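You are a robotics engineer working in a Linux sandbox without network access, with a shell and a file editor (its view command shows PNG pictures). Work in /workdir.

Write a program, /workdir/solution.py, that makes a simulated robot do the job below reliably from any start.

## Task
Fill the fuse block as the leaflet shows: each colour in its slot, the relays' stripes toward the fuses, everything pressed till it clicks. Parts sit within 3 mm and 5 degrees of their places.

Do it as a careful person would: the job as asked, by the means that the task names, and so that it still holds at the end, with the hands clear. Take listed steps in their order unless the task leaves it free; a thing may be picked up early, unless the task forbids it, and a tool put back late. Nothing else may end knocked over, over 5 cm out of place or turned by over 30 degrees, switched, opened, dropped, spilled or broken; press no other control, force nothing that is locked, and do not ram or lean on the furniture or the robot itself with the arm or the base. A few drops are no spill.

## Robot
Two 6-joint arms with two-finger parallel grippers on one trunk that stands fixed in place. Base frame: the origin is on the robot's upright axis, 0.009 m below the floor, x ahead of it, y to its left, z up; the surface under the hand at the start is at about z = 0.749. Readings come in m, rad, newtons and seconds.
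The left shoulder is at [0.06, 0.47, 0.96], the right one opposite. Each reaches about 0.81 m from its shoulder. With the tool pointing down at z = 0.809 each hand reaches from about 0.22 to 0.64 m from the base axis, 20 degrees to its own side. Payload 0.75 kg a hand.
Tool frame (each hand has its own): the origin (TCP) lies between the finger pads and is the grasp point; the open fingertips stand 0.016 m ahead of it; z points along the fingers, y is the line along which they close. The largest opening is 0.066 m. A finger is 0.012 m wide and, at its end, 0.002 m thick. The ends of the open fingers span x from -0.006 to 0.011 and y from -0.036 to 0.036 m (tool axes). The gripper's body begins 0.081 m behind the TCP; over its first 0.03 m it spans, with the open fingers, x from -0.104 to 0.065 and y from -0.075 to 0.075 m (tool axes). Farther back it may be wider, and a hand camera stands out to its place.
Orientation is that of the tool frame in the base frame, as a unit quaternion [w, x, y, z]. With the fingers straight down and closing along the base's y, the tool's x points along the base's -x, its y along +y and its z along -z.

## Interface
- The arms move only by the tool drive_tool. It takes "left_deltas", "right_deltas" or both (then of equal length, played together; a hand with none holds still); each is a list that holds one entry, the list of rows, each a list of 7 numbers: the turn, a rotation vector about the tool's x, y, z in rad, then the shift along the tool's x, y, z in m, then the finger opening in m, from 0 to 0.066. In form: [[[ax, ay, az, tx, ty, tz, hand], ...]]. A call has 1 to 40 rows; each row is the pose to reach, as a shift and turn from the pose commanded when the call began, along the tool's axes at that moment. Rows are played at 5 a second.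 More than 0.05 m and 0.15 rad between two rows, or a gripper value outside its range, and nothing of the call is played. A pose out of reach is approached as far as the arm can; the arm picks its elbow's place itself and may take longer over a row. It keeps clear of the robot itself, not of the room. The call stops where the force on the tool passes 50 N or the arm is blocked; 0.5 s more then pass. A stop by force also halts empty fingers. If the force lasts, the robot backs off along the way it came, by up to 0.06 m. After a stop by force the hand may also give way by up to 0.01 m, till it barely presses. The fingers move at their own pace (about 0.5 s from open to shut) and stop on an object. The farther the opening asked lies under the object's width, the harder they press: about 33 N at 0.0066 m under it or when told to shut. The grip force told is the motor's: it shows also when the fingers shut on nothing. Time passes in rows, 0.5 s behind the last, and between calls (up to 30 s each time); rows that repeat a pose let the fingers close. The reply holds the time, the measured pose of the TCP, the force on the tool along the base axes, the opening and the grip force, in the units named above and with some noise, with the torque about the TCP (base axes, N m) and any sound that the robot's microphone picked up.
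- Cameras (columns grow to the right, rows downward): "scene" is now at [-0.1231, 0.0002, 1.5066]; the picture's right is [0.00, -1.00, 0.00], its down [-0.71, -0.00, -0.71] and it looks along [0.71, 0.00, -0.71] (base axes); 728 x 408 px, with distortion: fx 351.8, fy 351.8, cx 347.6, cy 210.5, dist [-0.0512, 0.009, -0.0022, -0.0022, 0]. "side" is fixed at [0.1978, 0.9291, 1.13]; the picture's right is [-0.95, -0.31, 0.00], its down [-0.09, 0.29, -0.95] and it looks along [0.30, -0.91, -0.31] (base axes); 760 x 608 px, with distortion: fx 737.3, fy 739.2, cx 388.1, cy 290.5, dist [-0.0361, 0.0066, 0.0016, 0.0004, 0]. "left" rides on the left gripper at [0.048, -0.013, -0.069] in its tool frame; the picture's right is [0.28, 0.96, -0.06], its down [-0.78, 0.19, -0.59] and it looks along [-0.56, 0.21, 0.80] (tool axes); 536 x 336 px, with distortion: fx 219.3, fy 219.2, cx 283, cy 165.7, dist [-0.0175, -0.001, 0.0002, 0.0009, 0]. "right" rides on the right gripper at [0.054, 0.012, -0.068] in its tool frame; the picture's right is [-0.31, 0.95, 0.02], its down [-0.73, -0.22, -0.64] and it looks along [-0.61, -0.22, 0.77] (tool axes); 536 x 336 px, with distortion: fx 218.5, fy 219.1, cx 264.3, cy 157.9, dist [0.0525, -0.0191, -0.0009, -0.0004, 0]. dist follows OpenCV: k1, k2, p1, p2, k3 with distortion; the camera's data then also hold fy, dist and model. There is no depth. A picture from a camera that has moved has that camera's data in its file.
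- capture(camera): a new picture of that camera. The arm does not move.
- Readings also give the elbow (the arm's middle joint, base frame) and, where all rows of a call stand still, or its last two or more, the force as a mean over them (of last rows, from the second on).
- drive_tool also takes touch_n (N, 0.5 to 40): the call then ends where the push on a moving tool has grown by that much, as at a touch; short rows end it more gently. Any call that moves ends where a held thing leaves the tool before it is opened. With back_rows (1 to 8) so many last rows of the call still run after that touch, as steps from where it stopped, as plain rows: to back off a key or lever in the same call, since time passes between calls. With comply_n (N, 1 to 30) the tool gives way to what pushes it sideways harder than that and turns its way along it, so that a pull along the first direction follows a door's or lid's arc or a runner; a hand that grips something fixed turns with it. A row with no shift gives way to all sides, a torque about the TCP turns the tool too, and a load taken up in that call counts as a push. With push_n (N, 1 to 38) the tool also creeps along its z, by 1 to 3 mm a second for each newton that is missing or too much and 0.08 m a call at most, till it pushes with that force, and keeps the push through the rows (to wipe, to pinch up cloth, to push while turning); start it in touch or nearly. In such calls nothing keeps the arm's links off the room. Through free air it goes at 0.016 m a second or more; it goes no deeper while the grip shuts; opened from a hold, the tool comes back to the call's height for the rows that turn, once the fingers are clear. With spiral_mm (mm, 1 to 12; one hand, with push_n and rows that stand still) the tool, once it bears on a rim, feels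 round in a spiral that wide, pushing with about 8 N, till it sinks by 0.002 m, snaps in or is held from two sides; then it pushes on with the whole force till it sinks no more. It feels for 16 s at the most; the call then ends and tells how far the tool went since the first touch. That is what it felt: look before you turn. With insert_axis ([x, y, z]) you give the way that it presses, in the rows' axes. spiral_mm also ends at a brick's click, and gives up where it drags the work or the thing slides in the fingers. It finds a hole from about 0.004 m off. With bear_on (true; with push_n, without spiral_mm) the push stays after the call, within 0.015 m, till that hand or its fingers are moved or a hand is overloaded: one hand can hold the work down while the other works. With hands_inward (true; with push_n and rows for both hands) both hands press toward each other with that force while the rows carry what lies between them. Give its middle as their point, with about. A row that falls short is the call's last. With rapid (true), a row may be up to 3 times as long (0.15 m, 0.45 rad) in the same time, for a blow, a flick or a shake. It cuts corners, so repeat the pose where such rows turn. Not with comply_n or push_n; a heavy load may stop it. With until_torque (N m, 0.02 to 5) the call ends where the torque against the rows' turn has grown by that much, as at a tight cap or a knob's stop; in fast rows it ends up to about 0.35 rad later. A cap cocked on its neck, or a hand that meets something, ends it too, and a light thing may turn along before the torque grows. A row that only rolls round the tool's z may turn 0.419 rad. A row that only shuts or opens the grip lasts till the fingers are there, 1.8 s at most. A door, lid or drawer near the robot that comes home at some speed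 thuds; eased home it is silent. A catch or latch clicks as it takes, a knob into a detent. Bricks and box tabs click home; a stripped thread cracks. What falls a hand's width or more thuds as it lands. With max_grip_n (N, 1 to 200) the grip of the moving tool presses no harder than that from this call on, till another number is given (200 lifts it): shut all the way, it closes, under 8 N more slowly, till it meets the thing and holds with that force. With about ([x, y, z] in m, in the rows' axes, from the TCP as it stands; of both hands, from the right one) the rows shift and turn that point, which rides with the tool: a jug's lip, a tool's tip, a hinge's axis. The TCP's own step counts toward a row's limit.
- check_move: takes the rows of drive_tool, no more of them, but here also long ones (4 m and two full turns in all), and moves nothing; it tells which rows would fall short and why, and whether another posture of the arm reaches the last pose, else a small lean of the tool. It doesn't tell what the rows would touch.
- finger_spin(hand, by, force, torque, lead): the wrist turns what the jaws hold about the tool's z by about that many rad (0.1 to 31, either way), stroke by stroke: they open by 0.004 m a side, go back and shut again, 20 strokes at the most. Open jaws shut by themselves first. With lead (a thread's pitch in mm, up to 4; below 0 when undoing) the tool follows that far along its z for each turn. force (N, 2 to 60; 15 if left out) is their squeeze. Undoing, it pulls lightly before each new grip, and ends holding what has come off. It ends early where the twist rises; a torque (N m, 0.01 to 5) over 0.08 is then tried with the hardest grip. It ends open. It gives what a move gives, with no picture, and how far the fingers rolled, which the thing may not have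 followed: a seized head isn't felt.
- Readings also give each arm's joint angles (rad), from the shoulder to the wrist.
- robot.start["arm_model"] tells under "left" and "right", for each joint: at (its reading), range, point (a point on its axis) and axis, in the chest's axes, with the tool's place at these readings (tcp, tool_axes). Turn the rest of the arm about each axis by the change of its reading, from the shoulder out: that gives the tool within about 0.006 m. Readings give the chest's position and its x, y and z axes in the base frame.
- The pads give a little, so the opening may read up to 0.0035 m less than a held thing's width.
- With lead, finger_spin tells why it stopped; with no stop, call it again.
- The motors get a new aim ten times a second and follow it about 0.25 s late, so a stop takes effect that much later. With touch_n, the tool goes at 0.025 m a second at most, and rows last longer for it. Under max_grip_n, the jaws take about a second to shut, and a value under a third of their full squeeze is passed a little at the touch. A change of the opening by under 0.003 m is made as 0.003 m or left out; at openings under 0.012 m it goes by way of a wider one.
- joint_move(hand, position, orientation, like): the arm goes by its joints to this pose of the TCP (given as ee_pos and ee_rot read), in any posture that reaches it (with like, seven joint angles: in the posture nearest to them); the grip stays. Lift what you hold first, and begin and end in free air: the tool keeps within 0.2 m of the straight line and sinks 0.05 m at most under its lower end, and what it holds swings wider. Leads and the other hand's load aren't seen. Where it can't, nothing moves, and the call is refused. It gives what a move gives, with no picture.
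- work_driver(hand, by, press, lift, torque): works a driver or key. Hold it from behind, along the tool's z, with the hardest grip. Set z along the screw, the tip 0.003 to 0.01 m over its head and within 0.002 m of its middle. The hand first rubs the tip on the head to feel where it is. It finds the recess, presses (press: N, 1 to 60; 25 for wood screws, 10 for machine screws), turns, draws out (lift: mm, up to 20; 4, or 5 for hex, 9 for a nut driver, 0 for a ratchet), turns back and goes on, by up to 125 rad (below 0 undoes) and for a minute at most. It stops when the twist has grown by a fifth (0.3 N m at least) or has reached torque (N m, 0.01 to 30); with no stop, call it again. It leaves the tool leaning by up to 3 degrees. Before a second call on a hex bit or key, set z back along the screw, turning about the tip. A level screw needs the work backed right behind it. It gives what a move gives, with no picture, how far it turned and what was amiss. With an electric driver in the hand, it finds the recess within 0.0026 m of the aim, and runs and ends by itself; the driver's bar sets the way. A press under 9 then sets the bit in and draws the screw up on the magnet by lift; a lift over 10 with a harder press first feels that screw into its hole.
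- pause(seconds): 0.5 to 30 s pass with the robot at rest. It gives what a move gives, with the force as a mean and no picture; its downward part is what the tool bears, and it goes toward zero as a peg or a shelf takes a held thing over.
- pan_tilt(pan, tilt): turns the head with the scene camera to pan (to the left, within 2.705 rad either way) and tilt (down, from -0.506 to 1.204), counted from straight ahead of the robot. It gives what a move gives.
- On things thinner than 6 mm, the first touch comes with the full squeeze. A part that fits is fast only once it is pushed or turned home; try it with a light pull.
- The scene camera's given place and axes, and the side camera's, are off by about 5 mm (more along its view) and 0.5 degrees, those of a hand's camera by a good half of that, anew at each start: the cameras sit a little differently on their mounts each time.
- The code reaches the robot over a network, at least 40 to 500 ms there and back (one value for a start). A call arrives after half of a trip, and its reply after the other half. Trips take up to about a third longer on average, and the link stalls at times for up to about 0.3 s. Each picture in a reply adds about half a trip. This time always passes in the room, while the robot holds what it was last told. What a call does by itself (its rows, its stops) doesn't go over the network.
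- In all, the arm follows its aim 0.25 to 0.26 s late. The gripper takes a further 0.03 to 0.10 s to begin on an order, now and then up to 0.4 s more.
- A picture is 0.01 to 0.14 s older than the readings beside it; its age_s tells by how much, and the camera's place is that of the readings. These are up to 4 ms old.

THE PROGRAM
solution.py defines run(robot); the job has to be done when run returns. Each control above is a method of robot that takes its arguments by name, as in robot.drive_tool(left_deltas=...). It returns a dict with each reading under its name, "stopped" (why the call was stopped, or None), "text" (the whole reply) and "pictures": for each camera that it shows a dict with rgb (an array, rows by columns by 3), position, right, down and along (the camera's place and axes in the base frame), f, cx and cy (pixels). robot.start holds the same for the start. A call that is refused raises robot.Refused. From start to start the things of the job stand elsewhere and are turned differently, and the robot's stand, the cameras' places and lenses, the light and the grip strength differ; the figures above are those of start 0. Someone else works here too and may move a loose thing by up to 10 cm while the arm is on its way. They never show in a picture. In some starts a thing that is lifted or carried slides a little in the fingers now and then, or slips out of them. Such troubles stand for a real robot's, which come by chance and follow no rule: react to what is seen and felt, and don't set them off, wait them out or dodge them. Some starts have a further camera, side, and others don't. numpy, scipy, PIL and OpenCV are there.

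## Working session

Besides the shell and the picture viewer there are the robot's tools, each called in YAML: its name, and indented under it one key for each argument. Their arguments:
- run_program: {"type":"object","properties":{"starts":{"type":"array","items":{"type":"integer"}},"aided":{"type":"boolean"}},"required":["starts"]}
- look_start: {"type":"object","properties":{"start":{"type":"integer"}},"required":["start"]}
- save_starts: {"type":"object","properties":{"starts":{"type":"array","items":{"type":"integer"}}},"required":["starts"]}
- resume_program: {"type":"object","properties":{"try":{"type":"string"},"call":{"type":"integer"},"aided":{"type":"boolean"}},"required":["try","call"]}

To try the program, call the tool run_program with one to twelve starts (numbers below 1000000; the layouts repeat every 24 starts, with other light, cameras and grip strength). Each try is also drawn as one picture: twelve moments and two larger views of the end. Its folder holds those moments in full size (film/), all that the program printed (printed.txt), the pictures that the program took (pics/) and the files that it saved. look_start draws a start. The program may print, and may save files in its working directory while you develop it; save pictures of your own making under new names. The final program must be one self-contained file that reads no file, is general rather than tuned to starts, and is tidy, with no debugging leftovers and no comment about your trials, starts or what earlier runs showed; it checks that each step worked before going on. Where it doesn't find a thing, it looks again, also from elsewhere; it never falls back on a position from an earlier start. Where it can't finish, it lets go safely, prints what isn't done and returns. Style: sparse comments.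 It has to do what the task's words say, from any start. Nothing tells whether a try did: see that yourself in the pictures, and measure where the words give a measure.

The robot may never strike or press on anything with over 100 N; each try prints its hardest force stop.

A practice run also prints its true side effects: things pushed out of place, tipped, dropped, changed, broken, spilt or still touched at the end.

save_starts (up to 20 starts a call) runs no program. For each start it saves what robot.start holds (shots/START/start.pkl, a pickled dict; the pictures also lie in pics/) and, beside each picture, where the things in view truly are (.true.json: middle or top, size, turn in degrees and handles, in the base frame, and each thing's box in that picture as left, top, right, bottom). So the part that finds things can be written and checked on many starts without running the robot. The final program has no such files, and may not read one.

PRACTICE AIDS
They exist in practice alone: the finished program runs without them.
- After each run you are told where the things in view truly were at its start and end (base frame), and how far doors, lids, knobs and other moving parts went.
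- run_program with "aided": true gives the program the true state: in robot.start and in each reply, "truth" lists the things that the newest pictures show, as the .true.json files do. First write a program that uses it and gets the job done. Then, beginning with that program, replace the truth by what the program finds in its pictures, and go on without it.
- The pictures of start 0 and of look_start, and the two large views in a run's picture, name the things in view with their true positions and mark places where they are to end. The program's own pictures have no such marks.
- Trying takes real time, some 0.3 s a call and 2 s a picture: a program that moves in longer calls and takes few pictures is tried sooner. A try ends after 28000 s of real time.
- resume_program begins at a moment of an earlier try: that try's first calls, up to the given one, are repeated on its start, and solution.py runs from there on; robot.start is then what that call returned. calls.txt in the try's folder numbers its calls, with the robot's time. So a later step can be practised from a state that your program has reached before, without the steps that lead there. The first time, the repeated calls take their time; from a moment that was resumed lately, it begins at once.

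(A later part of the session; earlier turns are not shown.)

View /workdir/v/a.png

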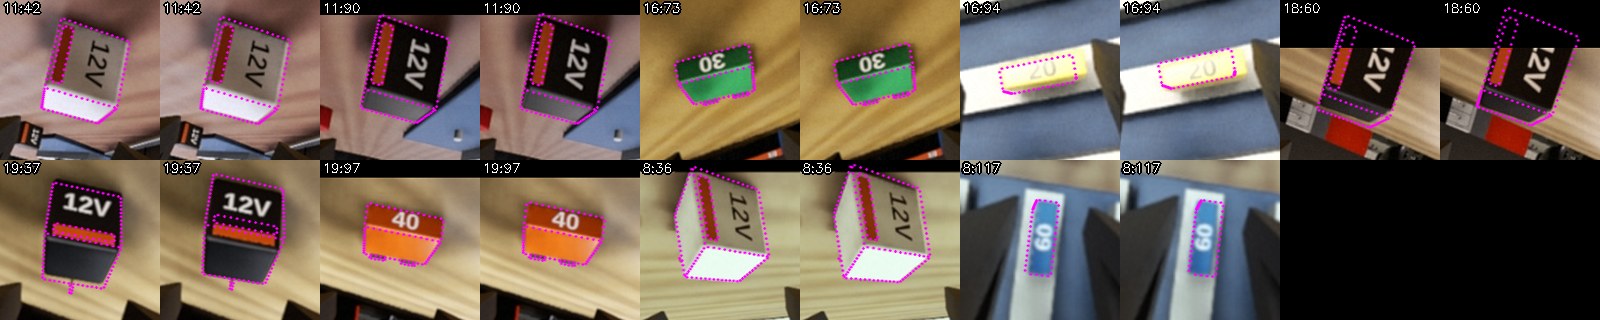

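```bash
cd /workdir && ls && wc -l src/* && cat mk.sh
```

```text
__pycache__
cache
e1.py
e2.py
e3.py
e4.py
e5.py
e6.py
e7.py
e8.py
ed.py
fv.py
lib.py
lib0.py
mk.sh
mont.py
nt.sh
o1.txt
obs.pkl
obs2.pkl
odd.sh
old
pics
runs
shots
sm.py
solution.py
src
st.py
start0
state0.py
t1.py
t10.py
t11.py
t12.py
t13.py
t14.py
t15.py
t16.py
t17.py
t18.py
t19.py
t2.py
t20.py
t21.py
t22.py
t23.py
t24.py
t25.py
t26.py
t27.py
t28.py
t29.py
t3.py
t30.py
t31.py
t32.py
t33.py
t34.py
t35.py
t36.py
t37.py
t38.py
t39.py
t4.py
t40.py
t41.py
t42.py
t43.py
t44.py
t45.py
t46.py
t47.py
t48.py
t49.py
t5.py
t50.py
t51.py
t52.py
t53.py
t54.py
t55.py
t56.py
t57.py
t58.py
t59.py
t6.py
t7.py
t8.py
t9.py
tv.py
v
x1.py
x2.py
xh.py
   214 src/10_geometry.py
   156 src/15_shapes.py
   277 src/20_arm.py
   124 src/30_block.py
   305 src/40_rig.py
    28 src/50_trays.py
   275 src/55_parts.py
    49 src/58_leaflet.py
   197 src/60_plan.py
   251 src/70_hold.py
   329 src/80_job.py
    77 src/dbg.py
  2282 total
#!/bin/bash
# usage: mk.sh LIMIT [run call]
cd /workdir; cat src/[1-9]*.py src/dbg.py > solution.py
echo "LIMIT=${1:-999}; RESUME=$([ -n "$2" ] && echo "('$2',$3)" || echo None)" >> solution.py; python3 -m py_compile solution.py
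```

```bash
cd /workdir && cat src/80_job.py
```

```text
# ---------------------------------------------------------------- the job

STEPS, SEARCHES, PATIENCE = 10, 2, 5 * 3600
SWEEP = np.array([(0.58, 0.17), (0.44, 0.17), (0.32, 0.08), (0.3, 0.28), (0.32, 0.46), (0.45, 0.33), (0.48, 0.47),
                  (0.57, 0.33), (0.66, 0.46), (0.69, 0.3), (0.64, 0.06)])


class Job:
    def __init__(self, robot):
        self.rig, self.deadline = Rig(robot), time.time() + PATIENCE
        self.order, self.colours, self.clicked = list(range(len(SEATS))), None, set()
        self.searches, self.moves = collections.Counter(), collections.Counter()

    def set_up(self):
        rig, views = self.rig, []
        rig.forget()
        rig.locate_block()
        for arm in rig.arms:
            rig.calibrate(arm)
            views += self.sweep(arm, SWEEP * [1, -arm.side])
        overview = rig.overview()
        rig.see_block(overview)
        for view in views:
            view.T = rig.camera(view)
        rig.fit_leaflet(views + [overview])
        rig.trays = find_trays(rig, overview, views)
        self.colours = read_leaflet(rig)
        note("colours", self.colours)
        self.add_parts(views + [overview], collections.Counter(SOCKETS))
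        far = [norm(place - rig.nearest_arm(place).shoulder) for place in apply(rig.block(), SEATS)]
        # The leaflet's steps go row by row; within a row, the awkward seats come first.
        self.order.sort(key=lambda seat: (-SEATS[seat, 1], SOCKETS[seat] is not CAN, SOCKETS[seat] is CAP, -far[seat]))

    def open_seats(self):
        return [seat for seat in self.order if seat not in self.rig.seated]

    def suits(self, part, seat):
        return part.kind is SOCKETS[seat] and part.colour == self.colours[seat]

    def sweep(self, arm, spots, slant=0.0):
        rig, views = self.rig, []
        for spot in spots:
            side = UP + slant * rot_z(np.random.uniform(0, 2 * np.pi))[0]
            view = rig.look_at(arm, np.r_[spot, rig.table + 0.055], 0.2 - 0.05 * slant, side)
            if view:
                rig.see_block(view)
                views.append(view)
        return views

    def add_parts(self, views, wanted, colours=range(EDGY + 1), centre=0, radius=np.inf):
        """Looks in these views for so many more parts of each kind."""
        rig = self.rig
        for view in views:
            if view.paints is None:
                find_paints(rig, view)
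        spots = [(0, WHITE, point) for shape, T in rig.trays if shape is TRAYS[1] for point in apply(T, POCKETS)]
        spots += spot_paints(rig, views)
        if len(wanted) == 1:
            spots += [(0, WHITE, point) for point in pale_places(rig)]
        spots = [(strength, colour, point) for strength, colour, point in spots if colour in colours
                 and norm((point - centre)[:2]) < radius and norm(point - rig.nearest_arm(point).shoulder) < REACH]
        rig.parts = find_parts(rig, views, spots, wanted + collections.Counter(part.kind for part in rig.parts if part.worth > SURE))
        note("stock", *(describe(part) for part in rig.parts if norm((part.T[:3, 3] - centre)[:2]) < radius))

    def look_for(self, kind, colour, views, **where):
        """Checks the big things in an overview, then looks for one part in it and in these views."""
        rig = self.rig
        overview = rig.overview()
        if rig.see_block(overview) < 7:
            rig.search_block(overview, rig.state[:2], 0.12, rig.state[3] + np.arange(-36, 37, 3) * DEG)
        rig.trays = [next((old for old in rig.trays if unmoved(old[1], T)), (shape, T)) for shape, T in find_trays(rig, overview, views)]
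        colours = (BLACK, WHITE) if colour >= BLACK else (RED, ORANGE, YELLOW) if colour <= YELLOW else (colour,)
        self.add_parts(views + [overview], collections.Counter({kind: 1 if where else 2}), (*colours, EDGY), **where)

    def inspect(self, arm, part):
        """Measures a part from close by and returns it anew; if it is gone, looks around for it."""
        rig, point = self.rig, part.T[:3, 3]
        q, sight = rig.viewpoints(arm, point + UP * 0.004, 0.15)
        if len(q) < 20:
            q, sight = map(np.concatenate, zip((q, sight), rig.viewpoints(arm, point + UP * 0.004, 0.22, 0.4)))
        axis = unit(part.T[:3, 2 if abs(part.T[2, 2]) < 0.7 else 1] * [1, 1, 0]) * 0.8
        views, stale, found = [], 0.3 * np.random.rand(len(q)) * bool(part.failed), None
        for wish in (0, -axis, axis, np.cross(axis, UP), np.cross(UP, axis))[:len(q)]:
            i = np.argmin(norm(sight - unit(UP + wish)) + 0.12 * abs(q - arm.q).max(1) + stale)
            stale += 2 * ramp(norm(sight - sight[i]), 0.5, 0)
            views.append(rig.look(arm, q[i]))
            find_paints(rig, views[-1])
            if len(views) >= min(3, len(q)):
                shown = [view.around(point) for view in views]
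                kinds = [kind for kind in KINDS if kind is part.kind or part.worth < 0.85 and part.colour in kind.colours]
                fits = [fit_part(rig, kind, shown, point, known=part.T) for kind in kinds]
                found = max(filter(None, fits), key=lambda fit: fit.worth, default=None)
                if not found or found.worth > 0.65 and found.margin > 0.025 and found.plain:
                    break
        note(" inspect", arm.name, len(views), describe(part), "->", found and describe(found), found and mm(found.T[:3, 3] - point),
             found and round(found.margin, 2), found and round(getattr(found, "hue", 0)), *[film(view, (found or part).kind, (found or part).T) for view in views])
        rig.parts.remove(part)
        if found and max(found.worth, found.share - 0.2) > 0.55:
            found.checked, found.failed = True, part.failed
            rig.parts = [other for other in rig.parts if not found.overlaps(other)] + [found]
            if found.worth > 0.65:
                return found
        if views:
            before = list(rig.parts)
            self.add_parts(views, collections.Counter({part.kind: 1}), centre=point, radius=0.06)
            if rig.parts == sorted(before, key=lambda part: -part.worth) and found in rig.parts:
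                return found
            if part.worth > 0.7 and all(other in before or other.worth < SURE for other in rig.parts):
                ring = point[:2] + 0.07 * rot_z(np.arange(5) * 0.4 * np.pi)[:, :2, 0]
                self.look_for(part.kind, part.colour, views + self.sweep(arm, ring), centre=point, radius=0.16)
        return None

    def search(self, seat):
        """Looks again for a part that is missing: first at finds that are too many, then everywhere."""
        rig, kind = self.rig, SOCKETS[seat]
        spare = [part for part in rig.parts if not part.checked and set(part.kind.colours) & set(kind.colours)
                 and sum(self.suits(part, other) for other in self.open_seats())
                 < sum((other.kind, other.colour) == (part.kind, part.colour) for other in rig.parts)]
        for part in sorted(spare, key=lambda part: part.worth):
            if part in rig.parts:
                found = self.inspect(rig.nearest_arm(part.T[:3, 3]), part)
                if found and self.suits(found, seat):
                    return
        self.searches[seat] += 1
        views = [view for arm in rig.arms for view in
                 self.sweep(arm, SWEEP * [1, -arm.side] + np.random.uniform(-0.05, 0.05, SWEEP.shape), 0.6 * (self.searches[seat] % 2))]
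        self.look_for(kind, self.colours[seat], views)

    def sort_fuses(self):
        """Settles doubtful colours by how many of each are still wanted."""
        fuses = [part for part in self.rig.parts if part.kind is FUSE and part.worth > 0.6]
        colours = [self.colours[seat] for seat in self.open_seats() if SOCKETS[seat] is FUSE]
        misses = abs(np.subtract.outer([fuse.hue for fuse in fuses], PART_HUES[colours]))
        for i, j in zip(*linear_sum_assignment(np.minimum(misses, 30) ** 2)):
            if misses[i, j] < 17:
                fuses[i].colour = colours[j]

    def choose(self, seat):
        """The part for a seat, or None; the seats that take the same sort get their share."""
        self.sort_fuses()
        seats = self.open_seats()
        parts = [part for part in self.rig.parts if self.suits(part, seat)]
        if not parts:
            return None, None
        rivals = [other for other in seats[seats.index(seat):] if self.suits(parts[0], other)]
        parts = sorted(parts, key=lambda part: -part.worth)
        sure = sum(part.worth > 0.7 for part in parts)
        routes = [Route(self.rig, other, seats[seats.index(seat):seats.index(other)], self.moves[other])
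                  for other in rivals[:max(1, sure)]]
        costs = np.array([[route.start(part).cost for part in parts] for route in routes])
        fair = np.minimum(costs, 2 * HOPELESS) + [HOPELESS * ramp(part.worth, 0.7, 0.5) for part in parts]
        fair[0] *= 1.1
        best = linear_sum_assignment(fair)[1][0]
        best = best if np.isfinite(costs[0, best]) else fair[0].argmin()
        note(" plan", *costs[0].round(1), best, describe(parts[best]))
        return parts[best], routes[0]

    def offset(self, part, seat):
        """Where a part is against its place in a seat, if it stands in that the right way round; else None."""
        home = self.rig.block() @ homes_of(seat)[0]
        miss = part.T[:3, 3] - home[:3, 3]
        stands = self.suits(part, seat) and part.kind.agree(part.T, home) and norm(miss[:2]) < 0.005
        return miss if stands and miss[2] < ENGAGED else None

    def finish_seat(self, part, seat, clicked):
        """Makes sure that a part which stands in its seat is home: it has to click, or be flush where it clicked before."""
        rig, home = self.rig, homes_of(seat)[0]
        try:
            clicked = clicked or tamp(rig, seat, 2)
        finally:
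            if not clicked:
                part.T = shifted(rig.block() @ home, UP * 0.003)
                rig.parts.append(part)
        if not clicked:
            part = seat in self.clicked and self.inspect(rig.nearest_arm(part.T[:3, 3]), part)
            miss = self.offset(part, seat) if part else None
            note("  SILENT", miss)
            if miss is None or miss[2] > 0.002:
                return
            rig.parts.remove(part)
        rig.seated[seat] = part.kind, home
        self.clicked.add(seat)
        note("SEATED", seat)

    def secure(self):
        """Where a latch was heard to let go, presses on the parts nearest to that hand until one clicks again."""
        rig = self.rig
        for arm in rig.arms:
            hand, arm.popped_at = arm.popped_at, None
            rooms = {seat: rig.clearance(hand, kind.body.boxes(rig.block() @ T), 0) for seat, (kind, T) in rig.seated.items() if hand}
            hand and note("POPPED", {seat: mm(room) for seat, room in rooms.items()})
            for seat in sorted(rooms, key=rooms.get)[:4]:
                with contextlib.suppress(Trouble):
                    if rooms[seat] > 0.025 or tamp(rig, seat, 1):
                        break

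    def move(self, route, part, seat_allowed):
        """Takes a part to the route's seat or to a better place on the table."""
        take = route.start(part)
        if np.isinf(take.cost):
            raise Trouble("there is no way to grip the part")
        hold = Hold(self.rig, part, take)
        part.failed.append(take.grip)
        note(" take", round(take.cost, 1), "tilt", round(np.arccos(-(part.T @ take.approach)[2, 2]) / DEG), round(np.arccos(-take.grip[2, 2]) / DEG),
             "lean", round(norm(gap(take.grip, take.approach)[3:]) / DEG), "askew" * take.askew, mm(apply(take.grip, PAD_MIDDLE)), mm(take.width), mm(take.opening))
        try:
            hold.pick()
            home, place = route.destination(hold, seat_allowed)
            if home is not None:
                return self.finish_seat(part, route.seat, hold.insert(home))
        except Trouble as trouble:
            if not take.arm.hold:
                raise
            note("TROUBLE", trouble)
            place = route.destination(hold, False)[1]
        hold.set_down(part.T if place is None else place)

    def clear_away(self, part):
        seat = min(self.order, key=lambda seat: (SOCKETS[seat] is not part.kind, not self.suits(part, seat), seat in self.rig.seated))
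        note("CLEAR", describe(part))
        part = self.inspect(self.rig.nearest_arm(part.T[:3, 3]), part)
        if part and part.kind is SOCKETS[seat]:
            self.move(Route(self.rig, seat), part, False)

    def advance(self, seat):
        """Brings a part into a seat, or one step nearer to it."""
        rig = self.rig
        for part in rig.parts:
            x, y, z = apply(inv(rig.block()), part.T[:3, 3]) - SEATS[seat]
            if z > 0 and np.hypot(x, y) < 0.045:
                if not self.suits(part, seat):
                    return self.clear_away(part)
                route = Route(rig, seat)
                break
        else:
            part, route = self.choose(seat)
        if not part or part.checked and np.isinf(route.start(part).cost) and not route.hindrance(part):
            return self.search(seat)
        take = route.start(part)
        part = self.inspect(take.arm if np.isfinite(take.cost) else rig.nearest_arm(part.T[:3, 3]), part)
        self.sort_fuses()
        if not part or not self.suits(part, seat):
            return
        if self.offset(part, seat) is not None and not part.failed:
            rig.parts.remove(part)
            part.failed.append(np.eye(4))
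            return self.finish_seat(part, seat, False)
        hindrance = route.start(part).cost > AWKWARD and route.hindrance(part)
        if hindrance and len(hindrance.failed) < 2:
            return self.clear_away(hindrance)
        self.moves[seat] += 1
        self.move(route, part, True)

    def let_go(self):
        """Puts back whatever is still in a hand."""
        for arm in self.rig.arms:
            for _ in range(2):
                with contextlib.suppress(Trouble, self.rig.robot.Refused):
                    if arm.hold:
                        arm.hold.set_down(arm.hold.part.T)
            if arm.hold:
                arm.hold.leave(arm.hold.part.T)
                arm.jaws(OPEN)

    def attempt(self, step, *arguments):
        """Runs a step; if it fails, frees the hands and returns False."""
        try:
            step(*arguments)
            return True
        except Exception as trouble:
            note("TROUBLE", trouble, "" if isinstance(trouble, Trouble) else traceback.format_exc().replace("\n", " | "))
            print(f"A step failed: {trouble}")
            self.let_go()
            return False

    def fill(self, seats):
        self.searches.clear()
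        for seat in seats:
            for _ in range(STEPS):
                if seat in self.rig.seated or self.searches[seat] > SEARCHES or time.time() > self.deadline:
                    break
                checkpoint(self, seat)
                self.attempt(self.advance, seat)
                self.attempt(self.secure)

    def check(self):
        """Looks over the filled seats, and reopens those whose part stands proud or is gone."""
        rig, views = self.rig, []
        for x, side in itertools.product((-0.09, 0, 0.09), (0.2, 0.9)):
            point = apply(rig.block(), [x, 0, 0.02])
            view = rig.look_at(rig.nearest_arm(point), point, 0.15, UP - side * rig.block()[:3, 1])
            if view and rig.see_block(view):
                views.append(view)
        note("final", *[film(view, FUSE, rig.block() @ homes_of(8)[0]) for view in views])
        for seat in list(rig.seated):
            kind, home = rig.seated.pop(seat)
            place, boxes = rig.block() @ home, rig.fixtures()
            shown = [view for view in views if view.shows(view.project(apply(place, kind.core))).mean() > 0.6]
            (_, flush), *raised = (refine(kind.body, shown, shifted(place, UP * height), [0.001, 0.001, 0.003] + [0.004] * 3,
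                                          boxes, (3, 2, 2), 0.0003) for height in (0, 0.004, 0.008))
            T, share = max(raised, key=lambda fit: fit[1])
            note("  check", seat, len(shown), round(flush, 2), round(share, 2), mm(T[2, 3] - place[2, 3]))
            if len(shown) > 1 and share > max(0.55, flush + 0.1) and T[2, 3] - place[2, 3] > 0.003:
                rig.parts.append(Part(kind, T, share, shown, boxes))
                rig.parts[-1].colour = self.colours[seat]
            elif len(shown) < 2 or flush > 0.43:
                rig.seated[seat] = kind, home

    def work(self):
        for row in (0, 0, 1, 1, 2, 2):
            self.fill(self.order[6 * row:6 * row + 6])
        for _ in range(2):
            checkpoint(self, 0)
            self.attempt(self.check)
            if not self.open_seats():
                break
            self.fill(self.order)


def run(robot):
    job = Job(robot)
    if any(job.attempt(job.set_up) for _ in range(3)):
        job.work()
    job.attempt(job.rig.use, None)
    for seat in job.open_seats():
        print(f"Not done: the {SOCKETS[seat].name} in row {seat // 6 + 1}, place {seat % 6 + 1}.")
    print(f"{len(job.rig.seated)} of {len(SEATS)} parts are seated.")
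```

```bash
cd /workdir && cat src/70_hold.py
```

```text
# ---------------------------------------------------------------- handling a part

STEADY, SLIPPED = [0.0005, 0.0005, 0.0005, 0.003, 0.003, 0.003], [0.002, 0.0006, 0.002, 0.005, 0.02, 0.005]
WOBBLY = [0.0015, 0.0015, 0.002, 0.05, 0.05, 0.02]
PUSHES = 12, 20, 27, 33, 38, 43
ENGAGED = 0.0068  # a part that stands higher than this has not found its slots


class Hold:
    """A part in a hand; T is its pose in the tool frame."""

    def __init__(self, rig, part, take):
        self.rig, self.part, self.kind, self.take = rig, part, part.kind, take
        self.arm, self.T = take.arm, inv(take.grip)
        self.thinnest = 2 * self.kind.half.min() - 0.004 if take.askew else take.width - 0.005

    def pose(self):
        return self.arm.tool() @ self.T

    def find(self):
        """The part's pose as the hand sees it from just above."""
        views, T = [self.rig.snap(self.arm)], self.part.T
        shifts = grid(range(-9, 10), range(-9, 10), [0]) * MM
        rough = shifted(T, shifts[np.argmax(rate(self.kind.body, views, T[None], shifts) - 10 * norm(shifts))])
        near, far = (refine(self.kind.shape, views, start, [0.0015] * 3 + [0.003] * 3, self.rig.fixtures(), reaches, 0.0003)
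                     for start, reaches in ((T, (3, 2, 2)), (rough, (4, 3, 2))))
        T, share = far if far[1] > near[1] + 0.12 else near
        note("  hover", round(share, 2), mm(T[:3, 3] - self.part.T[:3, 3]), film(views[0], self.kind, T))
        if share < 0.3:
            raise Trouble("the part is not where it was seen")
        return T

    def pick(self):
        rig, arm, part, take = self.rig, self.arm, self.part, self.take
        rig.use(arm)
        arm.grip = take.opening
        rig.go(arm, arm.posture(shifted(part.T @ take.approach, UP * 0.034)))
        grasp = self.find() @ take.approach
        arm.settle(shifted(grasp, UP * 0.018), 0.0012, 3)
        arm.settle(grasp, 0.0015, 2, 0.006, 0.001)
        arm.jaws(0.0, max_grip_n=6 if take.askew else 200)
        note("  shut", mm(arm.width - take.width), mm(gap(arm.tool(), grasp)))
        square = not take.askew and norm(gap(take.grip, take.approach)[3:]) < 0.1
        if not self.thinnest < arm.width < take.width + (0.003 if square else 0.011):
            arm.jaws(take.opening)
            arm.rise(0.04)
            raise Trouble("the grip missed")
        self.T = pose(p=(apply(inv(arm.tool()) @ grasp, PAD_MIDDLE) - PAD_MIDDLE) * [1, 0, 1]) @ self.T
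        rig.parts.remove(part)
        arm.hold = self
        arm.rise(0.045)
        self.feel()
        if not take.askew:
            self.examine(check_stripe=True)

    def leave(self, T):
        """Notes the part as loose again, at about this pose."""
        self.part.T, self.part.checked, self.part.failed, self.arm.hold = T, False, [], None
        self.rig.parts.append(self.part)

    def feel(self):
        """Checks that the part is still in the fingers."""
        rig, arm = self.rig, self.arm
        if arm.width < self.thinnest or "left the" in arm.reply["text"]:
            arm.jaws(0.0)
            if arm.width < 0.004:
                falls = shifted(self.pose(), -np.outer(np.arange(0, 0.5, 0.002), UP))
                room = rig.clearance((falls[:, None, :3, 3], np.array([self.kind.half[2]])), rig.fixtures())
                self.leave(falls[np.argmax(room < 0.003)])
                raise Trouble("the part slipped out")
            if arm.width < self.thinnest:
                self.thinnest = 0.004
                raise Trouble("the part has turned in the fingers")

    def carry(self, T):
        """Takes the part to a pose in free air."""
        self.rig.use(self.arm)
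        try:
            self.rig.go(self.arm, self.arm.posture(T @ inv(self.T)))
        finally:
            self.feel()

    def examine(self, check_stripe=False):
        """Measures how the part sits in the fingers; returns the view."""
        kind, view = self.kind, self.rig.snap(self.arm)
        views = [view.placed(self.arm.eye())]
        T, share = refine(kind.shape, views, self.T, STEADY, reaches=(5, 4, 3, 2), play=0.0002)
        if share < 0.6:
            slides = pose(p=PAD_MIDDLE) @ pose(rot_y(np.arange(-40, 41, 2.5) * DEG)) @ pose(p=-PAD_MIDDLE) @ self.T
            shifts = grid(np.arange(-8, 9), [0], np.arange(-8, 9)) * MM
            scores = rate(kind.shape, views, slides, shifts) - 8 * norm(shifts) - abs(np.linspace(-0.2, 0.2, len(slides)))[:, None]
            i, j = divmod(scores.argmax(), len(shifts))
            slid, better = refine(kind.shape, views, shifted(slides[i], shifts[j]), SLIPPED, play=0.0002)
            note("    wide", round(share, 2), round(better, 2), mm(gap(self.T, slid)))
            if better > share + 0.15:
                T, share = slid, better
        if check_stripe and kind is RELAY and share > 0.5:
            turned = T @ pose(rot_z(np.arange(4) * np.pi / 2))
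            stripes = [Part(kind, U, share, views, ()).stripe for U in turned]
            stripes[0] < max(stripes) and note("    stripes", np.round(stripes, 2))
            T = turned[np.argmax(stripes)] if max(stripes) > 0.3 and stripes[0] < -0.3 else T
        note("  held", round(share, 2), mm(T[:3, 3] - self.T[:3, 3]), (turn_of(T[:3, :3] @ self.T[:3, :3].T) / DEG).round(1), film(views[0], kind, T))
        self.T = T
        return view

    def release(self, play):
        arm = self.arm
        arm.jaws(min(OPEN, max(arm.width + 0.001, self.take.width) + play))
        arm.hold = None
        arm.rise(0.045)

    def set_down(self, place):
        arm = self.arm
        self.carry(shifted(place, UP * 0.03))
        arm.settle(shifted(place, UP * 0.006) @ inv(self.T), 0.002, 2)
        arm.line(shifted(place, -UP * 0.001) @ inv(self.T), 0.003)
        self.feel()
        note("  down", mm(self.pose()[:3, 3] - place[:3, 3]))
        self.leave(place)
        self.release(0.012)

    def height(self):
        """How far the part's body stands above the block."""
        return apply(self.pose(), -UP * self.kind.half[2])[2] - self.rig.state[2]

    def over(self, home, height):
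        """The tool's pose that has the blades' tips over their slots."""
        goal, tips = shifted(self.rig.block() @ home, UP * height), UP * self.kind.shape.corners[:, 2].min()
        T = goal @ inv(self.T)
        for _ in range(3):
            T = self.arm.lean_to_reach(T[None])[0][0]
            T = shifted(T, apply(goal, tips) - apply(T @ self.T, tips))
        return T

    def sight(self):
        """Measures the part and the block in one picture; False if the block is not where it should be."""
        view = self.examine()
        self.rig.unsettle_block(0.001)
        before = self.rig.state[:4].copy()
        count = self.rig.see_block(view, [apply(self.pose(), self.kind.shape.corners)])
        note("  block", count, round(self.rig.surprise, 1), mm(self.rig.state[:4] - before))
        return count > 0

    def tell(self, home):
        note("  height", mm(self.height() - self.kind.travel), mm(apply(inv(self.rig.block() @ home) @ self.pose(), UP * self.kind.shape.corners[:, 2].min())[:2]), self.arm.clicked)

    def feed(self, home):
        """Lowers the blades into the mouths of their slots, feeling about if need be; False if they stay on top."""
        arm, travel = self.arm, self.kind.travel
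        arm.settle(self.over(home, travel + 0.0035), 0.0007, 3)
        arm.settle(self.over(home, travel), 0.0008, 3, 0.002)
        arm.line(self.over(home, travel - 0.006), 0.002)
        self.tell(home)
        for radius, enough in ((0.0015, 0.003), (0.003, 0.002), (0.0045, 0.0012)):
            if arm.clicked or self.height() < travel - enough:
                return True
            a = np.linspace(0, 4 * np.pi, 20)
            circle = np.c_[np.cos(a), np.sin(a), 0 * a] * radius * np.minimum(1, 1.5 * np.sin(a / 4))[:, None]
            arm.follow(arm.posture(shifted(self.over(home, travel - 0.006), circle)), 1)
            self.tell(home)
        return self.height() < travel - 0.001

    def press(self):
        """Pushes the part home, turning it to and fro while its blades bind."""
        arm = self.arm
        first, step, count, free = (1, 7 * DEG, 3, 0.0035) if self.kind is CAN else (3, 2.5 * DEG, 1, 0.005)
        arm.bear_down(PUSHES[:first])
        tool, axis = arm.tool(), pose(p=self.pose()[:3, 3])
        for angle in grid(range(1, count + 1), (step, -step)).prod(1):
            if arm.clicked or self.height() < free:
                break
            arm.line(axis @ pose(rot_z(angle)) @ inv(axis) @ tool, 0.008, push=PUSHES[first - 1] * 0.7)
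            note("  TWIST", round(angle / DEG), mm(self.height()))
        arm.bear_down(PUSHES[first:5 if self.height() < ENGAGED else 3])
        arm.relax()

    def insert(self, home):
        """Puts the part into its socket, so far that it stands by itself, and lets go; True if it clicked."""
        rig, arm, travel = self.rig, self.arm, self.kind.travel
        for aside in (0, 0, 0.0012, -0.0012):
            self.carry(shifted(rig.block() @ home, UP * (travel + 0.036)))
            if not self.sight():
                rig.relocate_block(arm)
                self.carry(shifted(rig.block() @ home, UP * (travel + 0.036)))
            arm.line(self.over(home, travel + 0.009))
            self.feel()
            self.sight()
            arm.clicked = False
            if self.feed(shifted(home, [0, aside, 0])):
                self.press()
                if not arm.clicked:
                    self.feel()
                    self.examine()
                    self.tell(home)
                if arm.clicked or -0.0045 < self.height() < ENGAGED and self.pose()[2, 2] > np.cos(12 * DEG):
                    self.release(SEAT_GAP[0])
                    return arm.clicked
            note("  FAILED")
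            arm.rise(0.03)
            rig.unsettle_block(0.003)
        raise Trouble("the part would not go in")


def tamp(rig, seat, tries):
    """Presses on the part in a seat with the shut fingertips, in another posture each try; True if it clicks."""
    tips = np.outer(np.interp(TOOL_TURNS[:, 2, 0], (-0.05, 0.05), FINGER[0, 2:0:-1]), [1, 0, 0]) + UP * FINGER[0, 0]
    poses = pose(TOOL_TURNS, apply(rig.block(), SEATS[seat] + UP * 2 * SOCKETS[seat].half[2])) @ pose(p=-tips)
    touches, costs = inv(rig.block()) @ poses, np.zeros((2, len(poses)))
    for cost, arm in zip(costs, rig.arms):
        q = arm.solve(poses)
        cost += effort(rig, arm, shifted(poses, UP * 0.004), np.zeros(len(poses)), rig.obstacles(), 0, SEAT_GAP)[0]
        cost += 6 * poses[:, 2, 2] + 0.3 * abs(q - arm.q).max(1) + 6 * ramp(arm.strength(q), 50, 15)
    for _ in range(tries):
        i, j = divmod(costs.argmin(), len(poses))
        if np.isfinite(costs[i, j]) and press_top(rig, rig.arms[i], seat, touches[j]):
            return True
        costs[i] += 0.5 + 3 * ramp(norm(TOOL_TURNS - TOOL_TURNS[j]).max(1), 1, 0)
    return False


def press_top(rig, arm, seat, touch):
    kind = SOCKETS[seat]
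    rig.use(arm)
    arm.grip = OPEN / 2
    rig.go(arm, arm.posture(shifted(rig.block() @ touch, UP * (kind.travel + 0.02))))
    rig.unsettle_block(0.002)
    view = rig.snap(arm)
    rig.see_block(view)
    places = shifted(rig.block() @ homes_of(seat)[0], np.outer((0.001, 0.004, 0.008), UP))
    share = max(refine(kind.body, [view], T, WOBBLY, play=0.0003)[1] for T in places)
    note("  TAMP", round(share, 2), film(view, kind, places[0]))
    if share < 0.48:
        raise Trouble(f"the {kind.name} does not stand in its seat")
    arm.grip, arm.clicked = 0.0, False
    for height in (kind.travel + 0.002, ENGAGED + 0.001):
        arm.settle(shifted(rig.block() @ touch, UP * height), 0.001, 3)
    arm.line(rig.block() @ touch, 0.003)
    # The harder the push, the deeper the part has to stand, lest the tips slide off it.
    heights = (kind.travel - 0.002, ENGAGED + 0.001, ENGAGED) + ((0.005,) if kind is FUSE else (ENGAGED, ENGAGED))
    for force, height in zip(PUSHES[1:], heights):
        miss = apply(inv(rig.block()) @ arm.tool(), PAD_MIDDLE) - apply(touch, PAD_MIDDLE)
        note("    tips", mm(miss))
        if arm.reply["stopped"] or (abs(miss) > [*0.6 * kind.half[:2], height]).any():
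            break
        arm.bear_down([force])
    note("  TAMPED", arm.clicked, mm(arm.tool()[:3, 3] - (rig.block() @ touch)[:3, 3]))
    arm.relax()
    arm.rise(0.03)
    return arm.clicked
```

```bash
cd /workdir && cat src/60_plan.py src/dbg.py
```

```text
# ---------------------------------------------------------------- choosing grips and stopovers

PAD = np.array([(x, 0, z) for x, z in grid(np.arange(-9, 10), np.arange(3.5, 16)) if abs(x - 0.5) < 10.6 - 0.32 * z]) * MM
SLANTS = np.array([0, 10, 20, 28, 34, 38, 41, 44, 47, 50, 54, 60, 70, 80, 90, 100, 110, 120, 128, 135, 142, 160, 180])
PLAIN_SLANTS = 0, 20, 38, 44, 50, 70, 90, 110, 135
STOPOVER, AWKWARD, HOPELESS = 4, 12, 30
PICK_GAPS, SEAT_GAP = (0.006, 0.013), (0.004,)
SEAT_LEAN, MOST_TILT = 11 * DEG, 63 * DEG
# The tool's poses in a part's frame; the plain ones are a few that stand for all.
Grips = collections.namedtuple("Grips", "poses width cost firm plain")
Take = collections.namedtuple("Take", "cost arm approach opening grip width firm askew")


def pinch(frame, face, width, across, along, firm=True, slants=SLANTS):
    """Grips that close along a frame's y on two faces."""
    slants, offsets = np.r_[slants, -slants[1:]], grid(across, [0], along) * MM
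    turns = np.concatenate([tool_turn(0, slants * DEG, on_top) for on_top in (True, False)])[:, None]
    poses = pose(turns, offsets - turns @ PAD_MIDDLE).reshape(-1, 4, 4)
    pad = apply(poses, PAD)[..., ::2]
    touch = ramp((face - abs(pad)).min(-1), -0.5 * MM, 0.5 * MM)
    middle = (pad * touch[..., None]).sum(1) / (touch.sum(1, keepdims=True) + 1e-6)
    cost = 2.5 * (1 - touch.sum(1) / touch.sum(1).max()) + 120 * abs(middle[:, 0]) + 50 * abs(middle[:, 1] + 0.002 * firm)
    plain = np.outer(np.tile(np.isin(abs(slants), PLAIN_SLANTS), 2), np.arange(len(offsets)) == norm(offsets).argmin())
    return Grips(frame @ poses, np.full(len(cost), width), cost + 3 * (not firm), np.full(len(cost), firm), plain.ravel())


@functools.cache
def grips_of(kind):
    """Every way to hold a kind of part: by its sides, or less firmly between its top and the blades' tips."""
    x, y, z = kind.half
    endways, length = pose(rot_x(np.pi / 2), -UP * kind.travel / 2), 2 * z + kind.travel
    if kind is FUSE:
        sets = [pinch(pose(rot_z(np.pi / 2)), (y, z), 2 * x, np.arange(-4, 4.1, 1), (-4, -1, 2, 5)),
                pinch(pose(), (x, z), 2 * y, [0], (-1, 2, 5))]
        sets += [pinch(endways @ pose(rot_y(flip), [side, 0, 0]), (0.004, 0.002), length, (-2, 0, 2), np.arange(1, 5),
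                       False, SLANTS[:10]) for side in (-0.007, 0.007) for flip in (0, np.pi)]
    elif kind is RELAY:
        sets = [pinch(pose(rot_z(a)), (x, z), 2 * y, (-8, -4, 0, 4, 8), (-1, 3, 7)) for a in (0, np.pi / 2)]
    else:
        sets = [pinch(pose(rot_z(a)), (0.003, z), 2 * y, (-3, 0, 3), (0.1 * z / MM, 0.5 * z / MM))
                for a in np.arange(0, 180, 15) * DEG]
    if kind in (RELAY, CAN):
        sets += [pinch(endways @ pose(rot_y(a)), (0.009, 0.009), length, (-3, 0, 3), (-4,), False, SLANTS[:11])
                 for a in np.arange(4) * np.pi / 2]
    return Grips(*map(np.concatenate, zip(*sets)))


def grips_askew(part):
    """Grips from all round, however they meet the faces; they only serve to shift a part as it lies."""
    sets = []
    for yaw in np.arange(0, 180, 7.5) * DEG:
        frame = inv(part.T) @ pose(rot_z(yaw), part.T[:3, 3])
        x, y, z = apply(inv(frame), part.kind.shape.points).T
        y = y[abs(x) < 0.008]
        sets.append(pinch(frame @ pose(p=[0, (y.max() + y.min()) / 2, 0]), (0.008, z.max()), np.ptp(y), (-3, 0, 3),
                          z.max() / MM * np.array([0, 0.3, 0.6]), False, np.arange(0, 58, 4)))
    grips = Grips(*map(np.concatenate, zip(*sets)))
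    return grips._replace(cost=grips.cost + 2)


def effort(rig, arm, T, width, boxes, lean, gaps, pushing=False):
    """What it costs to have the tool at these poses, leaning by up to `lean` if it must: costs, poses, openings."""
    cost, opening = np.full(len(T), np.inf), width + gaps[0]
    T, angle = arm.lean_to_reach(T)
    i = np.flatnonzero((angle <= lean) & (T[:, 2, 2] < -np.cos(MOST_TILT)))
    q = arm.solve(T[i])
    slack = np.minimum(arm.slack(q), arm.slack(arm.solve(shifted(T[i], UP * 0.03))))
    i, q, slack = i[slack > 0.01], q[slack > 0.01], slack[slack > 0.01]
    room = 1
    for play in gaps * (len(i) > 0):
        span = np.minimum(width[i] * (1 + np.sin(angle[i])) + play, OPEN)
        room = np.minimum(room, rig.clearance(arm.body(q, span), boxes, rig.table - SUPPORT_GIVE, 0.008))
        price = np.interp(room, [-0.003, 0, 0.003, 0.008], [15, 2.5, 0.2, 0], np.inf) + 150 * (gaps[-1] - play)
        price += 15 * angle[i] + ramp(slack, 0.15, 0.01) + 4.5 * pushing * ramp(arm.strength(q), 38, 12)
        opening[i], cost[i] = np.where(price < cost[i], span, opening[i]), np.minimum(price, cost[i])
    return cost, T, opening


def resting(kind):
    """The turns in which a part can be set down, and the risk of each."""
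    sides = {FUSE: (0, 180), RELAY: (0, 90, 180, 270), CAN: range(0, 360, 30), CAP: ()}[kind]
    faces = [(rot_x(np.pi / 2) @ rot_z(roll * DEG), 0) for roll in sides] + [(np.eye(3), 6 * (kind is RELAY))] * (kind in (RELAY, CAP))
    yaws = np.arange(0, 360, 30 if kind.round else 20) * DEG
    return np.concatenate([rot_z(yaws) @ R for R, _ in faces]), np.repeat([risk for _, risk in faces], len(yaws))


def homes_of(seat):
    return pose(p=SEATS[seat] + UP * SOCKETS[seat].half[2]) @ SOCKETS[seat].same


class Route:
    """The ways into a seat once the earlier ones are filled, straight or by way of a free spot on the table."""

    def __init__(self, rig, seat, earlier=(), haste=0):
        self.rig, self.kind, self.seat, self.grips = rig, SOCKETS[seat], seat, grips_of(SOCKETS[seat])
        self.homes, self.haste, self.takes = homes_of(seat), haste, {}
        self.neighbours = [SOCKETS[other].body.boxes(rig.block() @ homes_of(other)[0])[0] for other in earlier]
        self.finish = {arm: self.seating(arm, self.grips).min(0) + self.grips.cost for arm in rig.arms}

    def efforts(self, arm, places, grips, wanted, lean=0.0, gaps=(0.012,), but=None):
        """The cost of each wanted pair of a place of the part and a grip."""
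        down = places[:, 2, :3] @ grips.poses[:, :3, 2].T < -np.cos(MOST_TILT)
        i, j = np.nonzero(wanted & down)
        cost, boxes = np.full(down.shape, np.inf), self.rig.obstacles(but) + self.neighbours
        for k in np.array_split(np.arange(len(i)), len(i) // 700 + 1):
            T = places[i[k]] @ grips.poses[j[k]]
            cost[i[k], j[k]] = effort(self.rig, arm, T, grips.width[j[k]], boxes, lean, gaps, gaps is SEAT_GAP)[0]
        return cost

    def seating(self, arm, grips):
        cost = self.efforts(arm, self.rig.block() @ self.homes, grips, grips.firm & (grips.cost < 2.5), SEAT_LEAN, SEAT_GAP)
        return cost + 1.5 * (1 - unit(apply(grips.poses, arm.eye()[:3, 3]))[:, 2])

    def stopovers(self):
        """Poses on the table and what the rest of the way costs from each."""
        rig, grips = self.rig, self.grips
        spots = grid(np.arange(0.27, 0.46, 0.01), np.arange(-0.2, 0.21, 0.01), [rig.table + 0.01])
        room = rig.clearance((spots[:, None], np.zeros(1)), rig.obstacles(), 0, 0.065)
        spot = spots[np.argmax(6 * room - np.max([norm(spots - arm.shoulder) for arm in rig.arms], 0))]
        turns, risk = resting(self.kind)
        places = pose(turns, spot)
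        places[:, 2, 3] = rig.table - (turns[:, 2] @ self.kind.shape.corners.T).min(1)
        onward = HOPELESS + np.random.rand(len(places))
        for arm, finish in self.finish.items():
            cost = self.efforts(arm, places, grips, self.promising(places, grips, finish)) + finish
            onward = np.minimum(onward, cost.min(1))
        moves = np.hstack([(self.efforts(arm, places, grips, grips.plain) + grips.cost / 2)[:, grips.plain] for arm in rig.arms])
        for _ in range(3):
            onward = np.minimum(onward, (moves + (moves.T + onward + risk + STOPOVER).min(1)).min(1))
        return places, onward + risk + STOPOVER

    def promising(self, places, grips, cost):
        """For each place, some of the cheaper grips that keep the fingertips off the table."""
        tips = apply(grips.poses, finger_points(FINGER[:1, 0]))
        fit = (np.einsum("pi,gti->pgt", places[:, 2, :3], tips).min(2) + places[:, 2, 3:] > self.rig.table) & np.isfinite(cost)
        fit &= places[:, 2, :3] @ grips.poses[:, :3, 2].T < -0.6
        return fit & (np.where(fit, cost, np.inf).argsort(1).argsort(1) < 15000 // len(places))

    def stopovers_for(self, part, askew):
        places, onward = self.stopovers
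        alike = places[:, 2, :3] @ part.T[2, :3]
        return places, onward + self.haste + 100 * askew * (alike.max() - alike)

    def best_take(self, part, askew):
        grips = grips_askew(part) if askew else self.grips
        lean, options = (20 if self.kind is RELAY and not askew else 7) * DEG, []
        takes = {arm: self.efforts(arm, part.T[None], grips, True, lean, PICK_GAPS, part)[0] for arm in self.rig.arms}
        blind = askew or self.kind is CAN and part.T[2, 2] > 0.8  # a standing can hides its blades
        for arm, take in takes.items():
            take += sum(2 * ramp(norm((grips.poses - failed)[:, :3, :3]).max(1), 0.3, 0) for failed in part.failed)
            options.append((take + (np.inf if blind else self.finish[arm]), arm))
        if min(cost.min() for cost, _ in options) > min((take + grips.cost).min() for take in takes.values()) + STOPOVER:
            places, onward = self.stopovers_for(part, askew)
            best = np.argsort(onward)[:60]
            for arm, take in takes.items():
                put = self.efforts(arm, places[best], grips, self.promising(places[best], grips, take + grips.cost))
                options.append(((put + onward[best, None]).min(0) + take + grips.cost, arm))
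        cost, arm = min(options, key=lambda option: option[0].min())
        i = cost.argmin()
        _, T, opening = effort(self.rig, arm, part.T @ grips.poses[[i]], grips.width[[i]], self.rig.obstacles(part), lean, PICK_GAPS)
        return Take(cost[i], arm, inv(part.T) @ T[0], opening[0], grips.poses[i], grips.width[i], grips.firm[i] and not blind, askew)

    def start(self, part):
        """The best way to take a part."""
        if part not in self.takes:
            takes = [self.best_take(part, False)]
            if takes[0].cost > AWKWARD:
                takes.append(self.best_take(part, True))
            self.takes[part] = min(takes, key=lambda take: take.cost)
        return self.takes[part]

    def hindrance(self, part):
        """The loose part that is most in the way of taking this one, or None."""
        rig, others = self.rig, [other for other in self.rig.parts if other is not part]
        cost, parts, rig.parts = self.start(part).cost, rig.parts, [part]
        take = min((self.best_take(part, askew) for askew in (False, True)), key=lambda take: take.cost)
        rig.parts = parts
        if take.cost + 2 * STOPOVER < cost:
            balls = take.arm.body(take.arm.solve(part.T @ take.approach), take.opening)
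            return min(others, key=lambda other: rig.clearance(balls, other.kind.shape.boxes(other.T), 0))
        return None

    def destination(self, hold, seat_allowed):
        """Where a held part goes next: its home in the block's frame, or else a pose on the table."""
        grip = Grips(*(np.array([value]) for value in (inv(hold.T), hold.take.width, 0, hold.take.firm and seat_allowed, True)))
        seating = self.seating(hold.arm, grip)[:, 0]
        if norm(gap(hold.take.grip, grip.poses[0]) / np.repeat([0.003, 0.07], 3)) < 1:
            seating = np.minimum(seating, self.seating(hold.arm, grip._replace(poses=hold.take.grip[None]))[:, 0] + 1)
        if seating.min() > STOPOVER:
            places, onward = self.stopovers_for(hold.part, hold.take.askew)
            put = self.efforts(hold.arm, shifted(places, UP * 0.002), grip, True, 3 * DEG)[:, 0] + onward
            if put.min() < seating.min():
                return None, places[put.argmin()]
        return self.homes[seating.argmin()] if np.isfinite(seating.min()) else None, None


import pickle, time, traceback
np.set_printoptions(precision=4, suppress=True, linewidth=170)
LOG = []
class Spy:
    def __init__(s, robot):
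        s.r = robot; s.start = robot.start; s.Refused = robot.Refused; s.truth = robot.start.get('truth'); s.n = 0; s.last=dict(robot.start); SPY[0] = s
    def __getattr__(s, name):
        def f(**kw):
            r = getattr(s.r, name)(**kw); s.n += 1
            s.truth = r.get('truth', s.truth); s.last.update(r)
            odd = [l for l in r['text'].split('\n') if not l.startswith(('time_s', 'left_', 'right_', 'chest', 'head', 'taken', 'stops so far')) and 'joints allow' not in l]
            if odd: note('   #', name, odd)
            return r
        return f
def near(robot, p):
    t = min(robot.truth, key=lambda t: norm(np.array(t['centre']) - p) + (t['name']=='fuse block'))
    return t
def mm(v): return (np.asarray(v) * 1e3).round(1)
NOTES = []
SPY = [None]
def note(*a):
    s = SPY[0]
    line = (f"{s.n} {s.last['time_s']} " if s else '') + ' '.join(str(x) for x in a)
    if s: open('notes.txt', 'a').write(line + '\n')
    else: print(line)
import io
class Pk(pickle.Pickler):
    def persistent_id(s, o):
        if isinstance(o, type) and globals().get(o.__name__) is o and o.__module__ == Pk.__module__: return 'g:' + o.__name__
        if type(o).__name__ in ('Spy', 'Fake'): return 'robot'
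        if type(o).__name__ == 'Kind': return 'k:' + o.name
    def reducer_override(s, o):
        if isinstance(o, View): return object.__new__, (View,), {k: v for k, v in o.__dict__.items() if k not in ('lab', 'edges', 'tints', 'hsv')}
        return NotImplemented
class Un(pickle.Unpickler):
    def persistent_load(s, p): return SPY[0] if p == 'robot' else globals()[p[2:]] if p[0] == 'g' else globals()[p[2:].upper()]
import gzip
def save(o, path):
    with gzip.open(path, 'wb', 1) as f: Pk(f).dump(o)
def load(path): return Un(gzip.open(path, 'rb')).load()

FILM = []; T0 = time.time()
def describe(p): return f"{COLOURS[p.colour]}-{p.kind.name}({p.T[0,3]:.2f},{p.T[1,3]:.2f},t{np.arccos(np.clip(p.T[2,2],-1,1))/DEG:.0f},w{p.worth:.2f})"
def draw(a,shape,v,T,f=lambda u:u,col=(255,0,255)):
    u,n,w=outline(shape,v,T)
    for p in f(u[w>.1]): cv2.circle(a,tuple(np.round(np.clip(p,-999,999)*8).astype(int).tolist()),6,col,-1,cv2.LINE_AA,3)
def crop(v,p,fits=(),size=160,half=.032,text=''):
    u=v.project(p); k=size/2/(v.f[0]*half/max(.02,v.depth(p)))
    a=cv2.warpAffine(v.rgb,np.c_[np.eye(2)*k,size/2-u*k],(size,size),flags=cv2.INTER_CUBIC)
    for sh,T in fits: draw(a,sh,v,T,lambda x:(x-u)*k+size/2)
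    cv2.putText(a,text,(2,12),0,.42,(0,0,0),3);cv2.putText(a,text,(2,12),0,.42,(255,255,255),1); return a
def film(view, kind, T):
    v = copy.copy(view); v.paints = None; v.arm = v.arm and v.arm.name
    v.rgb = cv2.imencode('.jpg', v.rgb, [cv2.IMWRITE_JPEG_QUALITY, 96, cv2.IMWRITE_JPEG_SAMPLING_FACTOR, cv2.IMWRITE_JPEG_SAMPLING_FACTOR_444])[1]; v.hidden = cv2.imencode('.png', v.hidden)[1]
    FILM.append((v, kind, T)); return f'f{len(FILM)-1}'
CHECK = {}
def checkpoint(job, seat):
    note('==== seat', seat, SOCKETS[seat].name, COLOURS[job.colours[seat]], 'cpu', round(time.process_time()), 'wall', round(time.time() - T0), 'rss', __import__('resource').getrusage(0).ru_maxrss // 1024)
    f = io.BytesIO(); Pk(f).dump(job); CHECK[SPY[0].n] = f.getvalue()
    if len(CHECK) > LIMIT or SPY[0].last['time_s'] - SPY[0].start['time_s'] > 2300: raise KeyboardInterrupt
real_run = run
def run(robot):
    robot = Spy(robot)
    try:
        if RESUME:
            job = Un(io.BytesIO(load(f'/workdir/runs/{RESUME[0]}/check.pkl')[RESUME[1]])).load(); robot.n = RESUME[1]
            for a in job.rig.arms: a.hold = a.popped_at = None; a.error = job.rig.state[job.rig.share[a]]
            job.rig.trays = [(TRAYS[len(s.solids) == 4], T) for s, T in job.rig.trays]
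            job.rig.arms[1].partner, job.rig.arms[0].partner = job.rig.arms; job.moves = getattr(job, 'moves', collections.Counter()); job.deadline = time.time() + 1e5; job.clicked = getattr(job, 'clicked', set(job.rig.seated))
            job.work(); job.rig.use(None)
        else: real_run(robot)
    except KeyboardInterrupt: print('cut short')
    except Exception: print(traceback.format_exc())
    finally: save(FILM, 'film.pkl'); save(CHECK, 'check.pkl')
    print('steps', len(CHECK))
```

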